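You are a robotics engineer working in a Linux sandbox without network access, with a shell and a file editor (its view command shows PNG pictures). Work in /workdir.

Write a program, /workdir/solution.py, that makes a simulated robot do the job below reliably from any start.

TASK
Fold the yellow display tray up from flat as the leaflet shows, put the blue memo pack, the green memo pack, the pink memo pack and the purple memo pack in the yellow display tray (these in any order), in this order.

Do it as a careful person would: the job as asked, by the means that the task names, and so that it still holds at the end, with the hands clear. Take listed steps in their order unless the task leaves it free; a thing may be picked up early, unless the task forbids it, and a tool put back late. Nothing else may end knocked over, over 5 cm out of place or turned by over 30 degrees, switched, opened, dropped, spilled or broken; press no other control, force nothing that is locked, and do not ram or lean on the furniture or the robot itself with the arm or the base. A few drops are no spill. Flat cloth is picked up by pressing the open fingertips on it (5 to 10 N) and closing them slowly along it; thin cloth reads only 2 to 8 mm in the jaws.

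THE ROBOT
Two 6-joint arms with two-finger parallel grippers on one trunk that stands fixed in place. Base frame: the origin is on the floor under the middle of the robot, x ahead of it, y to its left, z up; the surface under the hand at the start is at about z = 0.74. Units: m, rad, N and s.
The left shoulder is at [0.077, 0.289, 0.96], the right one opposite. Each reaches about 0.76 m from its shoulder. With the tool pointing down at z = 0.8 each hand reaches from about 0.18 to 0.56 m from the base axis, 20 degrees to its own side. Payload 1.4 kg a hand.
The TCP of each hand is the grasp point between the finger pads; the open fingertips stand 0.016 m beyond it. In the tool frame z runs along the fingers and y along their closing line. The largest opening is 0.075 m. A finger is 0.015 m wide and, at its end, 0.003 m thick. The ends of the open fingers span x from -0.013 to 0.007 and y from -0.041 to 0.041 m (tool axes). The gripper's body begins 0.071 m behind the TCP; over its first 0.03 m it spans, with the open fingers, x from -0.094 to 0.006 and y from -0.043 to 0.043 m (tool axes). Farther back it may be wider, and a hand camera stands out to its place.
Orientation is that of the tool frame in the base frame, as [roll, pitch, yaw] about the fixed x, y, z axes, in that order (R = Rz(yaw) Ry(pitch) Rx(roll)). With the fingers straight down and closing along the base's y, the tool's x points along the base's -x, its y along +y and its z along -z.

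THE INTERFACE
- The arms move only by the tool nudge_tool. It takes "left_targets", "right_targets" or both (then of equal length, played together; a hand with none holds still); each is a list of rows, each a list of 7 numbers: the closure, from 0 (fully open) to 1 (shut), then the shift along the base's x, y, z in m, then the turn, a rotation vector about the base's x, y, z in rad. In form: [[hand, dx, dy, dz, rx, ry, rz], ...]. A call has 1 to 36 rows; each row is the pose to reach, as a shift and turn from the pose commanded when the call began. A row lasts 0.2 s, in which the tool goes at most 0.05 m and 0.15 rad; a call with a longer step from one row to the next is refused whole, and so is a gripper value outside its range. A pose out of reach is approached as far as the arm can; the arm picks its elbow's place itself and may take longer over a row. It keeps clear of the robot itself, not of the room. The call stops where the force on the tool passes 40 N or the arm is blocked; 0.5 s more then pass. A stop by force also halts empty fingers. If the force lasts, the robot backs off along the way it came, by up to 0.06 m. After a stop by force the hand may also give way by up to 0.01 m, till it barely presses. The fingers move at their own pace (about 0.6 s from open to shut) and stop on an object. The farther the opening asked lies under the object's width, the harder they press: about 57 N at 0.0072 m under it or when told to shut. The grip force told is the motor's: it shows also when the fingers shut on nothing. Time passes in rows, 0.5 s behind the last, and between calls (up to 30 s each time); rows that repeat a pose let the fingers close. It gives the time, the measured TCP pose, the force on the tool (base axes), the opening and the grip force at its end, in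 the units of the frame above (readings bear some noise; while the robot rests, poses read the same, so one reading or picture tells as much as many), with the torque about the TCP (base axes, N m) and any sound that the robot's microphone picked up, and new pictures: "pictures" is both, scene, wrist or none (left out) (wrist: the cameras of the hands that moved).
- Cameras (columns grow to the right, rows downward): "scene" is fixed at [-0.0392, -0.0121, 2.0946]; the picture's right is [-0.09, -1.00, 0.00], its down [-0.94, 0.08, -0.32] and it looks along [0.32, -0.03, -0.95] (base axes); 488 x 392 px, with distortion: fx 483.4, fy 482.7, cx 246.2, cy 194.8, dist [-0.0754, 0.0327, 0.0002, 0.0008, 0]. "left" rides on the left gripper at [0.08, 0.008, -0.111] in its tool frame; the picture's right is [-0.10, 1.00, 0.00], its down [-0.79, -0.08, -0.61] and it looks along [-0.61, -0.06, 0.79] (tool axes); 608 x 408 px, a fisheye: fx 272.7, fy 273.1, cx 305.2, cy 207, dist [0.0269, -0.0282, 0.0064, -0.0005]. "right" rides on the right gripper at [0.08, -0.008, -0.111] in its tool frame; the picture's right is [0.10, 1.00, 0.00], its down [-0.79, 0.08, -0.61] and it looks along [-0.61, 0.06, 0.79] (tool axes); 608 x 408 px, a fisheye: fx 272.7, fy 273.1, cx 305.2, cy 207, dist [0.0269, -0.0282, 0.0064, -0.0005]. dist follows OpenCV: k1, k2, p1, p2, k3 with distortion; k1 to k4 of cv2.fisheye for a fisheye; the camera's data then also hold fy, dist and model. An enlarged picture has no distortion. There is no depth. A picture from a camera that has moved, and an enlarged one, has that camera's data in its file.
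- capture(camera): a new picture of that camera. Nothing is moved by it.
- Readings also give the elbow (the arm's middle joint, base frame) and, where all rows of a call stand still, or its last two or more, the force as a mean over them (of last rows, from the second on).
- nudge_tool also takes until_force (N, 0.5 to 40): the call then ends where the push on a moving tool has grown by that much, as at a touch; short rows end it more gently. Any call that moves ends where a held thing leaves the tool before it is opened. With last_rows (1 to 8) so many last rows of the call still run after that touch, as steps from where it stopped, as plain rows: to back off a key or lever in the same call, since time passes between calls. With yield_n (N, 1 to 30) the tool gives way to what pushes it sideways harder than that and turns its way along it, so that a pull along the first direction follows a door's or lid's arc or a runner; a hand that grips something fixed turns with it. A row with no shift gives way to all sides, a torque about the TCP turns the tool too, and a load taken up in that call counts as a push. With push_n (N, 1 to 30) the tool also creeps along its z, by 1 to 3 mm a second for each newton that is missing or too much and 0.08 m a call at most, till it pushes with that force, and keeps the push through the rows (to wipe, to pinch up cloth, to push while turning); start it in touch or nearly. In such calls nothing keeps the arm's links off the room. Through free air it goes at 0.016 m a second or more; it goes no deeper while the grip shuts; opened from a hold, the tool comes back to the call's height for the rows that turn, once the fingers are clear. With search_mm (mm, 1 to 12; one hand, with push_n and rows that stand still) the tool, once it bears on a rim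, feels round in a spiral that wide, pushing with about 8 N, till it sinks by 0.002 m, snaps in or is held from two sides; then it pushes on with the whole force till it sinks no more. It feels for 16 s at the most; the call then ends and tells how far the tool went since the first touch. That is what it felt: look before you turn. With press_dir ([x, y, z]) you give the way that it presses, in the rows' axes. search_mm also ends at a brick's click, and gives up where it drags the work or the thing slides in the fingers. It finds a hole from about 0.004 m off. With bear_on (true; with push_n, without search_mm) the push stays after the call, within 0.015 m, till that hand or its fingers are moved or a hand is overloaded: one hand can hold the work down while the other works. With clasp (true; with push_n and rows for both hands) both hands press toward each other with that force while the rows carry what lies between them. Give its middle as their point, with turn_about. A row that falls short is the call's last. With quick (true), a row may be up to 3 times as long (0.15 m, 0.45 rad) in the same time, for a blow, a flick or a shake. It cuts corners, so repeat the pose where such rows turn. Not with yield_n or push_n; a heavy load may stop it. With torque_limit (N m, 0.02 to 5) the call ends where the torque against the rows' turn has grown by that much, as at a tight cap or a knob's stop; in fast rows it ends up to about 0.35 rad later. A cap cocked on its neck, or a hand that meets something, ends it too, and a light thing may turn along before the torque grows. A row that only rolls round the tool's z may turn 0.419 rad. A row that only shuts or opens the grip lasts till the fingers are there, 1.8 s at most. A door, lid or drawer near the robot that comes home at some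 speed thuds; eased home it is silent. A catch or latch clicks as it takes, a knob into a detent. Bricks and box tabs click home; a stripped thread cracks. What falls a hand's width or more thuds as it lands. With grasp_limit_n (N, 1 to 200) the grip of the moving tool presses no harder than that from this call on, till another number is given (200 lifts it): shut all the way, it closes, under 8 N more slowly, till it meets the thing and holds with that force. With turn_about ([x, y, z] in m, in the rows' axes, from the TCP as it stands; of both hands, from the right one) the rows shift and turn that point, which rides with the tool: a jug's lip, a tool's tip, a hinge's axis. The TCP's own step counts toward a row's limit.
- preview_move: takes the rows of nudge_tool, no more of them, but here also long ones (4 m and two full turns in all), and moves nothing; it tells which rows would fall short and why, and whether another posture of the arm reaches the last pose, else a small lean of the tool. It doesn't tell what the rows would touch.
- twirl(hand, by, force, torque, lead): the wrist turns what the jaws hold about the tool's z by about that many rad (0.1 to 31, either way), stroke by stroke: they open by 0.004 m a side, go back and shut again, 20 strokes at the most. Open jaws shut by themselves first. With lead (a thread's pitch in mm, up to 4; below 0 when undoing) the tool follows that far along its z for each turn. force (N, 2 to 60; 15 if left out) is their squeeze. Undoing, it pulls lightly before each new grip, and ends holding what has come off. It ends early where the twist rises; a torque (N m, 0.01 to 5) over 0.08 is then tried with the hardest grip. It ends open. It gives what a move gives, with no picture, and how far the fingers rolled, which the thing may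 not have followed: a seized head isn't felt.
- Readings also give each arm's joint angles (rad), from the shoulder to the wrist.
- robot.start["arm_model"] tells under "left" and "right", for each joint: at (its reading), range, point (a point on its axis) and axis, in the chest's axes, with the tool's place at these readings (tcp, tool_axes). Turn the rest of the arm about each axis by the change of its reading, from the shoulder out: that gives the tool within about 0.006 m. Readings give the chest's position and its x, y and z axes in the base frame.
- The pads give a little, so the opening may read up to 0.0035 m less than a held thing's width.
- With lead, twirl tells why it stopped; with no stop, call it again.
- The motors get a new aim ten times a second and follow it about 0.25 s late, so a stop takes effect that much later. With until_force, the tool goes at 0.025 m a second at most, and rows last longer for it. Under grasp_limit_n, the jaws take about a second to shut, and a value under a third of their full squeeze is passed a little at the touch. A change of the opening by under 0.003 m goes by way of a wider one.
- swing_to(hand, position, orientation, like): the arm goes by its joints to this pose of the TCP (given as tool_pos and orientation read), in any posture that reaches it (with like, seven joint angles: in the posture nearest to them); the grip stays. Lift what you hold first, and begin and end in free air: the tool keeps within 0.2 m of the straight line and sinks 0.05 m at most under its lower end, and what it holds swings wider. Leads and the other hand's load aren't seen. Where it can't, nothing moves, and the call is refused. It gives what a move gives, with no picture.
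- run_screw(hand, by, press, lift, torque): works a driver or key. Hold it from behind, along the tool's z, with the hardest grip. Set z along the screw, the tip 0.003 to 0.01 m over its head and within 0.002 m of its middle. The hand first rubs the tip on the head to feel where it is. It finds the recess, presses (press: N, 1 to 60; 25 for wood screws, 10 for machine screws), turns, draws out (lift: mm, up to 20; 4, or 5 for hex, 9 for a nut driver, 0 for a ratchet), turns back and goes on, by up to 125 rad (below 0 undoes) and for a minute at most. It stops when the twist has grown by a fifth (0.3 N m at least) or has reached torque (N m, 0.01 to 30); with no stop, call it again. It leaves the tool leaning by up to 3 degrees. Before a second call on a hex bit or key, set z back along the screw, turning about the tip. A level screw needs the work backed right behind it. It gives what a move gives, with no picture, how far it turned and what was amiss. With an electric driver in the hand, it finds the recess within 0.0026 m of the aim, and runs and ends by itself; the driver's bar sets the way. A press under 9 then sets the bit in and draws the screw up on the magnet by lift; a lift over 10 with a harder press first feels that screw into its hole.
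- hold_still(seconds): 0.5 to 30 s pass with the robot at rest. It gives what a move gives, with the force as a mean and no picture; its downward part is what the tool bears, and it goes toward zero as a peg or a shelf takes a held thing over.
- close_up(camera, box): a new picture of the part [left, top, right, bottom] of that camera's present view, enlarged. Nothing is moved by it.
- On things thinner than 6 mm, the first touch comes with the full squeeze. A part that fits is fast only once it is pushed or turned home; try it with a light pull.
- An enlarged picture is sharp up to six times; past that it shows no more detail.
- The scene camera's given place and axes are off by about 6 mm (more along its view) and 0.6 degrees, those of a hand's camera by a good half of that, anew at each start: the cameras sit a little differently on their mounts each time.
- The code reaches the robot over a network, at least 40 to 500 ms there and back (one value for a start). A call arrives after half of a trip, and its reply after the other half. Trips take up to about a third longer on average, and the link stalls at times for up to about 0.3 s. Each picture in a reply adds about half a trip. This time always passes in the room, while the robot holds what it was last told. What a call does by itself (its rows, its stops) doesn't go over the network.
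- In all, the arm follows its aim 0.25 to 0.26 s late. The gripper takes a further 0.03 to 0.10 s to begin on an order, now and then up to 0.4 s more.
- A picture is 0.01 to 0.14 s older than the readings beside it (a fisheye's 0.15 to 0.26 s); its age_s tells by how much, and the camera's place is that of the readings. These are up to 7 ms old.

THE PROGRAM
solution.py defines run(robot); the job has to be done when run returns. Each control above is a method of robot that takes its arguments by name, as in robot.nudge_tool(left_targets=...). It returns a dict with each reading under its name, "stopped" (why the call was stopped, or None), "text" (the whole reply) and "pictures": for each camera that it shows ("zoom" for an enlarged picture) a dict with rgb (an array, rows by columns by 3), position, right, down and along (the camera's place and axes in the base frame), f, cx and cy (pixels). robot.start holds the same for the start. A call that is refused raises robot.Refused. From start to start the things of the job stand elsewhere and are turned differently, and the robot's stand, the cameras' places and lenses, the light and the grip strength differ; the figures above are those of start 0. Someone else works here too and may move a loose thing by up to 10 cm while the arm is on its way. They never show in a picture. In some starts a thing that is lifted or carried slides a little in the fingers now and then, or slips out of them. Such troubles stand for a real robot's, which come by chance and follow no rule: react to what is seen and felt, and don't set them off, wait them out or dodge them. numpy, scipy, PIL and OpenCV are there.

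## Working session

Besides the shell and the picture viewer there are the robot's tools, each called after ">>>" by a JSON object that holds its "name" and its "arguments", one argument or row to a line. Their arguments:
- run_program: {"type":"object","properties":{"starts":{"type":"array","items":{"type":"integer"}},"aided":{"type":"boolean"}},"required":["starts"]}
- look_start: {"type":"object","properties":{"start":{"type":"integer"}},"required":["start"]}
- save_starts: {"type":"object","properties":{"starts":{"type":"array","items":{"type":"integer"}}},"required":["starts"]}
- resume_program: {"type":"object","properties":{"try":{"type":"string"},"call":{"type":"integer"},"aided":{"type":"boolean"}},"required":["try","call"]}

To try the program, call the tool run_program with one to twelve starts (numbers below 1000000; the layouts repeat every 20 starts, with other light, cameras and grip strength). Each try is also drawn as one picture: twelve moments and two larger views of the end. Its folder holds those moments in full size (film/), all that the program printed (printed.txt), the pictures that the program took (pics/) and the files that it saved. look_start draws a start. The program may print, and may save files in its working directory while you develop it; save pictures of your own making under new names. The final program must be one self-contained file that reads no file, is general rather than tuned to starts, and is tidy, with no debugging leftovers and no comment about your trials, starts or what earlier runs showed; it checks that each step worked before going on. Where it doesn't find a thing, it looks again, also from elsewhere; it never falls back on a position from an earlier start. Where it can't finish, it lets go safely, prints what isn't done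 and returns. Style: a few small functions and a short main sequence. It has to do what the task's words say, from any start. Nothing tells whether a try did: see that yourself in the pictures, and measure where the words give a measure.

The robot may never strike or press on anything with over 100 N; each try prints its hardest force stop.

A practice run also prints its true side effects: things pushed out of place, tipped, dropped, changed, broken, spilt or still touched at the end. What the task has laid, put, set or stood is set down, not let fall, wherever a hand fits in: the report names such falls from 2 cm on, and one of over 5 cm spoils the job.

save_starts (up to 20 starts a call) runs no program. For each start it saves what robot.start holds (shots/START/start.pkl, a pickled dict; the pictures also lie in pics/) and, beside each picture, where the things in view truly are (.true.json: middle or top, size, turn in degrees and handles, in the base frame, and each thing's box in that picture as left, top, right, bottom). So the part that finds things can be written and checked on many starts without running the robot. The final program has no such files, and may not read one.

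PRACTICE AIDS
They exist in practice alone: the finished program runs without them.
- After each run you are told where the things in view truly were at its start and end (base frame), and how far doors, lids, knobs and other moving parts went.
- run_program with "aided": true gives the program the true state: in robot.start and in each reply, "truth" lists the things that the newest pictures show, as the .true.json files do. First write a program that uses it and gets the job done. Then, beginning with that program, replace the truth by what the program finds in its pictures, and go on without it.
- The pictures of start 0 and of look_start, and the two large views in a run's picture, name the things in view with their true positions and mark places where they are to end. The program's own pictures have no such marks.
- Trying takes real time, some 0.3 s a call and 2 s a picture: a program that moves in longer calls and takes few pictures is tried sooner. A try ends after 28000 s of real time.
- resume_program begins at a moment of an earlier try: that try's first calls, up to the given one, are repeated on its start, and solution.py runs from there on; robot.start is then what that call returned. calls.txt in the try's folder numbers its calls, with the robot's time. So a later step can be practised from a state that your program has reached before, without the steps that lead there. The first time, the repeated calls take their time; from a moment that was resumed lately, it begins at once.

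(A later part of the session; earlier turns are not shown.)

```bash
cd /workdir && cat src/6_packs.py && cat src/7_main.py
```

```text
# ---------------------------------------------------------------- the packs

PACK = mm(85, 56, 27)
BAND = 0.015
GRASP, CARRY = 8, 78        # heights of the fingertips
LOOKOUTS = [((290, -320, 250), 0, -3), ((410, -360, 250), 0, -20), ((460, -280, 240), 0, -35),
            ((350, -170, 220), 60, -5), ((380, -450, 250), -30, -15)]
COVERS = {'blue': lambda red, blue: (blue > 0.25) & (red < 0.38),
          'green': lambda red, blue: (blue < -0.18) & (red < 0.1),
          'pink': lambda red, blue: (blue > 0.12) & (red > 0.68 + 0.8 * blue),
          'purple': lambda red, blue: (blue > 0.22) & (red > 0.47) & (red < 0.5 + 0.8 * blue)}


def tints(view):
    """How much redder and how much bluer than the table each pixel is, as logarithms."""
    rgb = np.moveaxis(cv2.GaussianBlur(view.rgb, (0, 0), 0.8), 2, 0)
    logs = np.log((rgb[::2] + 3) / (rgb[1] + 3))
    return logs - np.median(logs[:, is_table(*rgb)], axis=1)[:, None, None]


def pack_outlines(view, frame, camera):
    """How a pack, its white band and the two ends of its cover appear, and its surroundings."""
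    def face(start, end, z=PACK[2], margin=0):
        side = PACK[1] / 2 + margin
        corners = np.array([(start, -side, z), (end, -side, z), (end, side, z), (start, side, z)])
        points = np.linspace(corners, np.roll(corners, -1, 0), 2, endpoint=False, axis=1).reshape(-1, 3)
        return np.float32(view.pixels(apply(frame, points), camera))

    def box(margin):
        return cv2.convexHull(np.vstack([face(-half - margin, half + margin, z, margin) for z in (0, PACK[2])]))

    half = PACK[0] / 2
    return box(0), face(-BAND, BAND), face(-half, -BAND), face(BAND, half), box(0.012)


def pack_in(view, colour):
    """How surely a view shows the pack of this colour (above 0 if it does), and the pack's frame."""
    red, blue = tints(view)
    cover, camera = np.float32(COVERS[colour](red, blue) & (view.rgb.max(2) > 30)), view.camera()
    ground = np.float32((red < 0.27) & (np.abs(blue) < 0.18) | (red > 0.3) & (blue < -0.45))
    others = sum(test(red, blue) for name, test in COVERS.items() if name != colour)
    solid = np.float32(0.4 + 0.6 * cover - 1.4 * (ground + others))

    def frame(state):
        middle = np.r_[state[:2], TABLE]
        return pose(middle + unit(camera[:3, 3] - middle) * state[3], rot(UP * state[2]))

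    def score(state):
        box, band, *ends, _ = pack_outlines(view, frame(state), camera)
        return (total(solid, [box]) + total(cover, ends) - total(cover, [band])) * (1 - (state[3] / 0.12) ** 2)

    def verdict(state):
        masks = [filled(cover.shape, [outline]) for outline in pack_outlines(view, frame(state), camera)]
        band, *ends = (cv2.mean(cover, mask)[0] for mask in masks[1:4])
        within, around = cv2.mean(ground, masks[0])[0], cv2.mean(ground, masks[4] - masks[0])[0]
        likely = max(ends) > 0.4 and band < 0.3 and within < 0.16 + 0.2 * min(ends) and around > 0.55
        return likely * (sum(ends) + around), frame(state)

    _, _, sizes, middles = cv2.connectedComponentsWithStats(np.uint8(cover))
    found = [(0, None)]
    for blob in 1 + np.argsort(-sizes[1:, 4])[:3]:
        spot = view.spot(middles[blob], PACK[2])[:2]
        if sizes[blob, 4] > 30 and np.linalg.norm(spot) < 1:
            guesses = [np.r_[spot + 0.028 * np.array(cos_sin(turn)), np.radians(turn), 0] for turn in range(0, 360, 15)]
            found.append(verdict(climb(score, max(guesses, key=score), [0.008, 0.008, 0.2, 0.02])))
    return max(found, key=lambda pair: pair[0])


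def find_packs(arms):
    """Looks over the table from several places. Gives the packs' frames by colour, and the views."""
    views, best = [], dict.fromkeys(COVERS, (0, None))
    for place, yaw, lean in LOOKOUTS:
        move({arm: [above(arm.key), arm.at(BASE, place, yaw, (lean, 0))] for arm in arms}, 40)
        views += [View(arm) for arm in arms]
        for colour in COVERS:
            best[colour] = max([best[colour]] + [pack_in(view, colour) for view in views[-2:]], key=lambda p: p[0])
        if len(views) > 2 and all(sure > 2 for sure, _ in best.values()):
            break
    return {colour: frame for colour, (sure, frame) in best.items() if sure}, views


def arm_for(arms, frame):
    return min(arms, key=lambda arm: reach(arm, frame[:3, 3])[0])


def reach(arm, point):
    """Distance and bearing (degrees, inward) of a point from the arm's shoulder."""
    ahead, left = (point - arm.points[0])[:2]
    return np.hypot(ahead, left), np.degrees(np.arctan2(-arm.side * left, ahead))


def in_the_way(point, tray, margin=0):
    """Whether a pack here is where the blank will slide or where the hands will work on it."""
    def within(place, size):
        return (np.abs(apply(np.linalg.inv(on_table(*place)), point)[:2]) < mm(*size) + margin).all()

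    return within(tray.home, (195, 330)) or any(within(at, (190, 275)) for at in np.linspace(tray.place, tray.home, 4))


def in_tray(frame, tray, margin=0):
    return (np.abs(tray.local(frame[:3, 3])[:2]) < np.array([85, 95]) + margin).all()


def obstacles(tray, packs, colour):
    """Points of the tray and of the packs of the other colours."""
    outline = np.array([(a, b, 0) for a in np.linspace(-0.5, 0.5, 5) for b in (-0.5, 0, 0.5)]) * PACK
    rim = placed(panel_frames(tray.place, tray.angles.values())[RIM_PANEL], RIM)[::4]
    return np.vstack([rim] + [apply(frame, outline) for name, frame in packs.items() if name != colour])


def graspable(arm, tray, packs, colour):
    """Whether a hand that points straight down reaches a pack, however it is turned, and has room beside it."""
    frame = packs[colour]
    crowded = (np.abs(apply(np.linalg.inv(frame), obstacles(tray, packs, colour))[:, :2]) < mm(25, 52)).all(1).any()
    return frame[0, 3] > 0.295 and reach(arm, frame[:3, 3])[0] < 0.455 and not crowded


def free_spot(arm, tray, packs, colour, views):
    """The nearest bare and handy spot of the table to which a pack can slide without pushing anything."""
    start, things = np.r_[packs[colour][:2, 3], TABLE], obstacles(tray, packs, colour)
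    ring = np.array([mm(*cos_sin(angle), 0) * radius for angle in range(0, 360, 20) for radius in (35, 70)])

    def cost(spot):
        gaps = np.linalg.norm((np.linspace(start, spot, 12)[:, None] - things)[..., :2], axis=2).min(1)
        bare = np.any([is_table(*view.colours(view.pixels(spot + ring))) for view in views], axis=0)
        bare |= np.linalg.norm(spot + ring - start, axis=1) < 0.055
        crowding = np.maximum(0.06 - gaps, 0).sum() + max(0.085 - gaps[-1], 0)
        return np.linalg.norm(spot - start) + 6 * crowding + 3 * np.mean(~bare)

    grid = [np.array([x, arm.side * y, TABLE]) for x in np.arange(0.33, 0.5, 0.02) for y in np.arange(0.3, 0.56, 0.02)]
    return min((spot for spot in grid if reach(arm, spot)[0] < 0.425 and not in_the_way(spot, tray, 0.025)), key=cost)


def close_in(arm, packs, colour, key):
    """Brings the hand over a pack by key(frame, height), looking till the pack lies right under it."""
    for height in (110, 60, 75, 60, 90):
        before = packs[colour]
        move({arm: [key(before, height)]})
        sure, frame = pack_in(View(arm), colour)
        if sure:
            packs[colour] = frame
            if height < 100 and np.linalg.norm((frame - before)[:2, 3]) < 0.015:
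                return frame
        elif height > 100:
            break
    raise Trouble(f'the {colour} pack is not where it was')


def slide_pack(arm, packs, colour, spot):
    """Presses on a pack and slides it to a spot. The hand leans to reach far out, or in under the robot's trunk."""
    def key(frame, height, force=(0, 0, 0)):
        distance, bearing = reach(arm, frame[:3, 3])
        under = np.interp(frame[0, 3], [0.15, 0.29], [1, 0])
        lean = np.interp(distance, [0.45, 0.76], [0, -60]) * np.array(cos_sin(bearing)) + (45 * under, 0)
        key = arm.at(pose(frame[:3, 3]), (under * (height - 20), 0, height), min(80, bearing + 100), lean, 20)
        return key._replace(force=np.array(force))

    start = close_in(arm, packs, colour, key)
    path = [pose(point) for point in np.linspace(start[:3, 3], spot, 5)]
    force = 3 * unit(spot - start[:3, 3]) - 6 * UP
    move({arm: [key(start, 27), key(start, 27, -6 * UP)] + [key(frame, 27, force) for frame in path]}, 10)


def push_in(arm, tray, frame):
    """Sweeps over an end wall, so that a pack that leans on it from inside comes to lie flat."""
    u = np.clip(tray.local(frame[:3, 3])[0], -50, 50)
    keys = [arm.at(tray.frame(), (u, v, z), 90, (0, -20), 30) for v, z in ((-165, 120), (-165, 55), (-86, 55))]
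    move({arm: keys[:1]})
    look(arm, tray)
    move({arm: keys}, 8)


def pick_pack(arm, packs, colour):
    """Takes a pack across its width and lifts it."""
    def key(frame, height, opening=WIDEST):
        turn, easy = np.degrees(np.arctan2(-arm.side * frame[1, 0], frame[0, 0])), reach(arm, frame[:3, 3])[1] + 15
        yaws.append(yaws[-1] + (turn - yaws[-1] + 90) % 180 - 90 if yaws else easy + (turn - easy + 90) % 180 - 90)
        return arm.at(pose(frame[:3, 3]), (0, 0, height), yaws[-1], (0, 0), opening)

    yaws = []
    move({arm: [above(arm.key), beside(arm, WIDEST)]}, 40)
    frame = close_in(arm, packs, colour, key)
    move({arm: [key(frame, 40), key(frame, GRASP)]}, 8)
    expect(strides(arm.frame(), arm.key.frame, 0.011, 1) < 1, 'the fingers did not get round the pack')
    expect(50 < grip(arm, 0, 40) < 62, f'the {colour} pack is not between the fingers')
    arm.source = arm.key
    move({arm: [key(frame, CARRY, 0)]}, 12)
    expect(arm.width > 45, 'the pack slipped out')


def beside(arm, opening):
    """The key by way of which a hand goes between the tray and its side of the table."""
    return arm.at(BASE, (370, -260, CARRY + 10), 20, (0, 0), opening)


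def free_corner(arm, tray, packs, colour):
    """The corner of the tray with most room for a pack, rather at the arm's own end and at the back."""
    def room(corner):
        point = apply(tray.frame(), mm(corner[0], -arm.side * corner[1], 0))
        return min([0.068] + [np.linalg.norm(packs[name][:2, 3] - point[:2]) for name in packs if name != colour])

    return max([(41, -47), (-41, -47), (41, 53), (-41, 53)], key=room)


def lay_pack(arm, tray, packs, colour):
    """Carries the held pack to a corner of the tray and sets it down there."""
    def key(height, opening=0, press=0):
        return arm.at(tray.frame(), (*corner, height), 90, (0, 0), opening, (0, 0, -press))

    corner = free_corner(arm, tray, packs, colour)
    move({arm: [beside(arm, 0), key(CARRY)]}, 20)
    expect(arm.width > 45, 'the pack slipped out')
    look(arm, tray)
    move({arm: [key(CARRY), key(GRASP + 12), key(GRASP + THICK, press=5)]}, 8)
    arm.source, tray.laid[colour] = None, True
    move({arm: [key(GRASP + THICK), key(GRASP + THICK, 66)] + [key(GRASP + THICK, 66)] * 3 + [key(70, 66)]}, 10)


# ---------------------------------------------------------------- the job

def ensure(job, arms, tray, step, *details, tries=8):
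    """Repeats a step, with a fresh look at the tray after each go, till it finds nothing left to do.

    A step gives True only then. After a mishap the arms change places in their list, so that the other one has a
    go where either will do.
    """
    complaint = 'it does not stay so'
    for go in range(tries):
        try:
            if go:
                let_go(arms)
                survey(arms, tray)
            if step(arms, tray, *details):
                return
        except (Trouble, arms[0].robot.Refused) as trouble:
            complaint = trouble
            arms.reverse()
    raise Trouble(f'{job} ({complaint})')


def worker(arms, end):
    return next(arm for arm in arms if arm.side == end)


def slack_wall(tray):
    """The long wall that needs holding up: the back one, unless the front one leans out farther."""
    return min((BACK, FRONT), key=lambda wall: min(tray.angles['wall', wall], 72))


def blank_found(arms, tray):
    for shift in (0, 0.08, -0.08):
        views = overhead(arms, shift)
        tray.angles = dict.fromkeys(HINGES, 0.0)
        tray.find(views, [])
        if all(map(tray.shows_in, views)):
            return True
    raise Trouble('it is not in sight')


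def hands_found(arms, tray):
    """Measures against the flat blank where the cameras sit on the hands and where these truly are overhead."""
    move({arm: [arm.at(tray.frame(), (-25, -115, 50), 0, (-8, -15), WIDEST)] * 3 for arm in arms})
    for arm in arms:
        find_mount(View(arm))
    tray.find(overhead(arms), [])
    for arm in arms:
        arm.overhead_offset = arm.offset
    tray.home[0] = np.clip(apply(tray.frame(), RIM)[:, 0].min() + 0.16, 0.36, 0.375)
    return True


def blank_ready(arms, tray):
    """Slides a pack out of the way or the blank to its home, if need be."""
    packs, views = find_packs(arms)
    for colour, frame in sorted(packs.items(), key=lambda item: -abs(item[1][1, 3])):
        if in_the_way(frame[:3, 3], tray):
            arm = arm_for(arms, frame)
            return slide_pack(arm, packs, colour, free_spot(arm, tray, packs, colour, views))
    return (np.abs(tray.place - tray.home) < [0.012, 0.02, 0.06]).all() or slide_blank(arms, tray)


def walls_up(arms, tray):
    angles = {wall: tray.angles['wall', wall] for wall in (FRONT, BACK)}
    low = [wall for wall, angle in angles.items() if angle < 47 or max(angles.values()) < 75]
    if low and blank_ready(arms, tray):
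        hold_floor(arms[1], tray)
        for wall in low:
            if angles[wall] < 15:
                lift_wall(arms[0], tray, wall)
            bend_wall(arms[0], tray, wall)
    return not low


def ears_in(arms, tray, end):
    out = [wall for wall in (FRONT, BACK) if tray.angles['ear', wall, end] < 60]
    arm = worker(arms, end)
    if out:
        hold_wall(arm.other, tray, slack_wall(tray))
    for wall in out:
        fold_ear(arm, tray, wall)
    return not out


def flap_up(arms, tray, end):
    if tray.angles['outer', end] > 33:
        return True
    arm, wall = worker(arms, end), slack_wall(tray)
    hold_wall(arm.other, tray, wall, lean=7)
    raise_flap(arm, tray, wall)


def end_closed(arms, tray, end):
    arm, upright = worker(arms, end), tray.angles['outer', end] > 75
    if upright and end in tray.locked:
        return True
    hold_wall(arm.other, tray, slack_wall(tray))
    move({arm: [at_end(arm, tray, 8, 125, 60)]})
    look(arm, tray)
    if not upright:
        roll_flap(arm, tray)
    lock_flap(arm, tray)


def packs_in(arms, tray):
    """Lays a pack in the tray, also one that has slipped into it, or brings one to where it can be taken."""
    packs, views = find_packs(arms)
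    hands = {colour: arm_for(arms, frame) for colour, frame in packs.items()}
    outside = [colour for colour, frame in packs.items() if not in_tray(frame, tray)]
    for colour, arm in hands.items():
        if colour not in tray.laid and in_tray(packs[colour], tray, 35):
            tray.laid[colour] = False
            return push_in(arm, tray, packs[colour])
    for colour in sorted(packs, key=outside.count):
        if (colour in outside or not tray.laid[colour]) and graspable(hands[colour], tray, packs, colour):
            pick_pack(hands[colour], packs, colour)
            return lay_pack(hands[colour], tray, packs, colour)
    for colour in outside:
        return slide_pack(hands[colour], packs, colour, free_spot(hands[colour], tray, packs, colour, views))
    expect(len(packs) == len(COVERS), 'a pack is not to be found')
    return True


def run(robot):
    arms = [Arm(robot, RIGHT), Arm(robot, LEFT)]
    arms[0].other, arms[1].other = arms[::-1]
    tray = Tray()
    try:
        ensure('find the blank', arms, tray, blank_found)
        ensure('measure the hands against the blank', arms, tray, hands_found)
        ensure('fold the long walls up', arms, tray, walls_up, tries=20)
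        for end in (RIGHT, LEFT):
            ensure('fold the ears in', arms, tray, ears_in, end)
        for end in (LEFT, RIGHT):
            ensure('raise the end walls', arms, tray, flap_up, end)
        for end in (LEFT, RIGHT):
            ensure('roll the end walls over and lock them', arms, tray, end_closed, end)
        ensure('put the packs in the tray', arms, tray, packs_in, tries=24)
    except Trouble as trouble:
        with suppress(Trouble, robot.Refused):
            let_go(arms)
        print('Not done, nor what comes after it:', trouble)
```

```bash
cd /workdir && cat src/2_arm.py && cat show.sh sum.sh tops.sh build.sh
```

```text
# ---------------------------------------------------------------- moving the soft arms

JOINTS = [0, 1, 3, 4, 5, 6]
STIFFNESS = np.array([80, 80, 80, 10, 10, 10.0])
WIDEST = 75
TIP = 16

Key = namedtuple('Key', 'frame opening force')


class Arm:
    """One arm: its kinematics, its readings and what it was last told."""

    def __init__(self, robot, side):
        self.robot, self.side, self.name = robot, side, 'left' if side == LEFT else 'right'
        model, chest = robot.start['arm_model'][self.name], np.array(robot.start['chest position'])
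        self.rest, self.limits = np.array(model['at'])[JOINTS], np.array(model['range'])[JOINTS]
        self.points, self.axes = np.array(model['point'])[JOINTS] + chest, unit(np.array(model['axis'])[JOINTS])
        self.tool = pose(model['tcp'] + chest, square_axes(model['tool_axes']))
        self.offset = np.zeros(6)            # true joint angles less the read ones
        self.overhead_offset = self.offset   # the same where the hand looks down on the whole tray
        self.way = np.zeros(6)               # which way each joint last turned
        self.mount = np.zeros(3)             # true place of the camera less the given one, in tool axes
        self.droop = np.zeros(6)             # by how much the joints settle short of their aim
        self.other = None                    # the other arm
        self.hold = self.source = None       # the keys with which it holds the tray and with which it took a pack
        self.clicks = 0                      # how many the robot has heard since this hand began to roll a flap
        self.read(robot.start)
        self.key = self.commanded = Key(self.reading, self.width, np.zeros(3))
        self.camera = np.linalg.inv(self.reading) @ camera_frame(robot.start['pictures'][self.name])

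    def read(self, reply):
        axes = Rotation.from_euler('xyz', reply[self.name + '_orientation']).as_matrix()
        self.reading = pose(reply[self.name + '_tool_pos'], axes)
        self.joints = self.inverse(self.reading, np.array(reply[self.name + '_joint angles'])[JOINTS])[0]
        self.width = reply[self.name + '_grip_width'] * 1000
        self.clicks += reply.get('text', '').count('click')

    def forward(self, joints):
        """Tool frame and Jacobian at these joint angles."""
        frame, points, axes = np.eye(4), [], []
        for point, axis, angle in zip(self.points, self.axes, joints - self.rest):
            points.append(apply(frame, point))
            axes.append(frame[:3, :3] @ axis)
            frame = frame @ about(point, axis * angle)
        frame = frame @ self.tool
        return frame, np.hstack([np.cross(axes, frame[:3, 3] - points), axes]).T

    def inverse(self, goal, joints):
        """Joint angles for a tool frame, and whether they reach it."""
        for _ in range(40):
            frame, jacobian = self.forward(joints)
            error = change(frame, goal)
            if np.abs(error).max() < 1e-5:
                return joints, True
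            step = np.linalg.solve(jacobian.T @ jacobian + 1e-6 * np.eye(6), jacobian.T @ error)
            joints = np.clip(joints + step * min(1, 0.4 / np.abs(step).max()), *self.limits.T)
        return joints, False

    def frame(self):
        """Where the tool truly is."""
        return self.forward(self.joints + self.offset)[0]

    def commands(self, keys):
        """What to command so that the tool, despite friction and softness, follows the keys."""
        joints = last = self.joints + self.offset
        for key in keys:
            joints = self.inverse(key.frame, joints)[0]
            frame, jacobian = self.forward(joints)
            expect(strides(frame, key.frame, 0.02, 0.2) < 1, 'a pose is out of reach')
            moving = np.abs(joints - last) > 0.0015
            self.way, last = np.where(moving, np.sign(joints - last), self.way), np.where(moving, joints, last)
            stretch = np.linalg.norm((apply(frame, mm(-44, 0, -220)) - self.points[0])[:2])
            lead = self.way * mm(7, 2 + 62 * stretch, 17, 18, 21, 14) + key.force @ jacobian[:3] / STIFFNESS
            aim = np.clip(joints - self.offset + self.droop + lead, *(self.limits + [0.01, -0.01]).T)
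            yield Key(self.forward(aim)[0], key.opening, np.zeros(3))

    def at(self, frame, place, yaw=0, lean=(0, 0), opening=0, force=(0, 0, 0), pad=0):
        """The key that puts the fingertips at a place in a frame.

        All is told as for the right hand and mirrored for the left one. lean tips the hand's body toward +u and
        +v; pad (1 or -1) means the tip of the finger on that side of the tool's y instead of the middle.
        """
        flip = np.array([1, -self.side, 1])
        axes = rot(np.radians([self.side * lean[1], lean[0], 0])) @ rot(UP * np.radians(-self.side * yaw)) @ DOWN
        tool = pose(mm(*place) * flip - axes @ (mm(2, pad * opening / 2, TIP) * flip), axes)
        return Key(frame @ tool, opening, frame[:3, :3] @ (force * flip))


def fill_in(plans, step, turn):
    """Short, equally many steps from each arm's first key through its other ones."""
    paths = {arm: keys[:1] for arm, keys in plans.items()}
    for keys in list(zip(*plans.values()))[1:]:
        pairs = [(paths[arm][-1], key) for arm, key in zip(plans, keys)]
        count = 1 + int(max(max(strides(a.frame, b.frame, step / 1000, turn), np.linalg.norm(b.force - a.force) / 3,
                                abs(b.opening - a.opening) / 2 / step) for a, b in pairs))
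        for path, (a, b) in zip(paths.values(), pairs):
            path += [Key(between(a.frame, b.frame, s), a.opening + (b.opening - a.opening) * s,
                         a.force + (b.force - a.force) * s) for s in np.arange(1, count + 1) / count]
    return {arm: path[1:] for arm, path in paths.items()}


def move(plans, step=25, squeeze=None):
    """Takes one or both arms through their keys, step mm a row: 15 or more in free air. squeeze limits the grip."""
    paths = fill_in({arm: [arm.key] + keys + keys[-1:] * 2 for arm, keys in plans.items()}, step, 0.09)
    aims, jolts = {arm: list(arm.commands(path)) for arm, path in paths.items()}, 0
    while all(aims.values()):
        aims, jolted = play(aims, squeeze)
        jolts += bool(jolted)
        expect(jolts < 3 and (step < 15 or jolted not in plans), 'a hand ran into something')
    for arm in plans:
        arm.key = plans[arm][-1]
        if step >= 15:
            miss = arm.inverse(arm.key.frame, arm.joints)[0] - arm.joints - arm.offset
            arm.droop = arm.droop + 0.25 * miss.clip(-0.04, 0.04)


def play(aims, squeeze):
    """Sends as many aims as one call takes. Gives back the rest, and the arm that a jolt has stopped, if any."""
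    aims = fill_in({arm: [arm.commanded] + keys for arm, keys in aims.items()}, 48, 0.125)
    call = {'grasp_limit_n': squeeze} if squeeze else {}
    for arm, keys in aims.items():
        call[arm.name + '_targets'] = [[float(np.clip(1 - key.opening / WIDEST, 0, 1))]
                                       + change(arm.commanded.frame, key.frame).tolist() for key in keys[:36]]
    reply = arm.robot.nudge_tool(**call)
    arm.read(reply)
    arm.other.read(reply)
    if reply['stopped']:
        aims.setdefault(arm.other, [arm.other.commanded] * len(keys))
    halt = re.search(r'(?:stopped in|the arm can:) row (\d+)', reply['text'])
    played = max(int(halt[1]), 1) if halt else len(keys[:36])
    for arm, keys in aims.items():
        astray = reply['stopped'] or f'{arm.name} hand out of reach' in reply['text']
        arm.commanded = keys[played - 1]._replace(frame=arm.reading) if astray else keys[played - 1]
    if 'left the tool' in reply['text']:
        expect(not any(arm.source and arm.width < 45 for arm in aims), 'the pack slipped out')
    if 'left the tool' in reply['text'] or not (halt or reply['stopped']):
        return {arm: keys[played:] for arm, keys in aims.items()}, None
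    jolted = [arm for arm in aims if f'{arm.name} hand): the force' in reply['text']]
    expect(jolted, reply['stopped'] or 'a pose was out of reach')
    return {arm: keys[max(played - 2, 0):] for arm, keys in aims.items()}, jolted[0]


def grip(arm, opening, squeeze=200):
    """Opens or shuts the fingers where the hand is and tells the width between them."""
    arm.key = arm.key._replace(opening=opening)
    move({arm: [arm.key] * 5}, squeeze=squeeze)
    return arm.width


D=$(ls -d runs/${2}* | tail -1); [ -n "$2" -a -d "runs/$2" ] && D=runs/$2; awk -v n=${1:-0} '($1+0>=n){p=1} p' $D/log.txt | grep -v '^    \|^  File\|^Traceback'
# sum.sh N : stage summary of the last N runs
for D in $(ls -d runs/* | tail -${1:-1}); do echo -n "== ${D#runs/}: "; grep '^##\|!!\|Error\|GAP' $D/log.txt | grep -v 'GAP BODY bend\| done ' | sed "s/ nudge_tool//; s/; the commanded pose.*//; s/ (the readings.*//; s/^ *//; s/## //; s/ () went//; s/ (\(.*\),) went/\1/; s/heard: //; s/stopped in row /r/; s/ hand): the force on the tool passed its limit at/)/; s/ hand): the held thing left the tool/) left/; s/TROUBLE [a-z_]* Trouble/T/; s/\['click, click'\]/cc/; s/_[a-z]*//; s/!! //" | cut -c1-150 | tr '\n' ';'; echo; done
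# tops.sh RUN : strip angles after each press
for d in runs/$1_*; do echo -n "${d#runs/} "; grep "lock_flap:790" $d/log.txt | awk '{s=substr($3,1,1)=="L"?"lT=":"rT="; for(i=1;i<=NF;i++) if(index($i,s)==1) printf "%s ",$i}'; echo; done
# sh build.sh | final | RUN CALL (embeds the program state of that moment for resume_program)
if [ "$1" = final ]; then cat src/*.py > solution.py; else (cat src/*.py dev.py exp.py; [ -n "$1" ] && cat try.py; echo 'run=devrun(run)'
if [ -n "$1" ]; then python3 -c "
import pickle,glob
S=pickle.load(open(sorted(glob.glob('runs/$1*'))[0]+'/states.pkl','rb')); print('RESUME=',($2,S[max(n for n in S if n<=$2)]))"; else echo 'RESUME=(0,None)'; fi) > solution.py; fi
```

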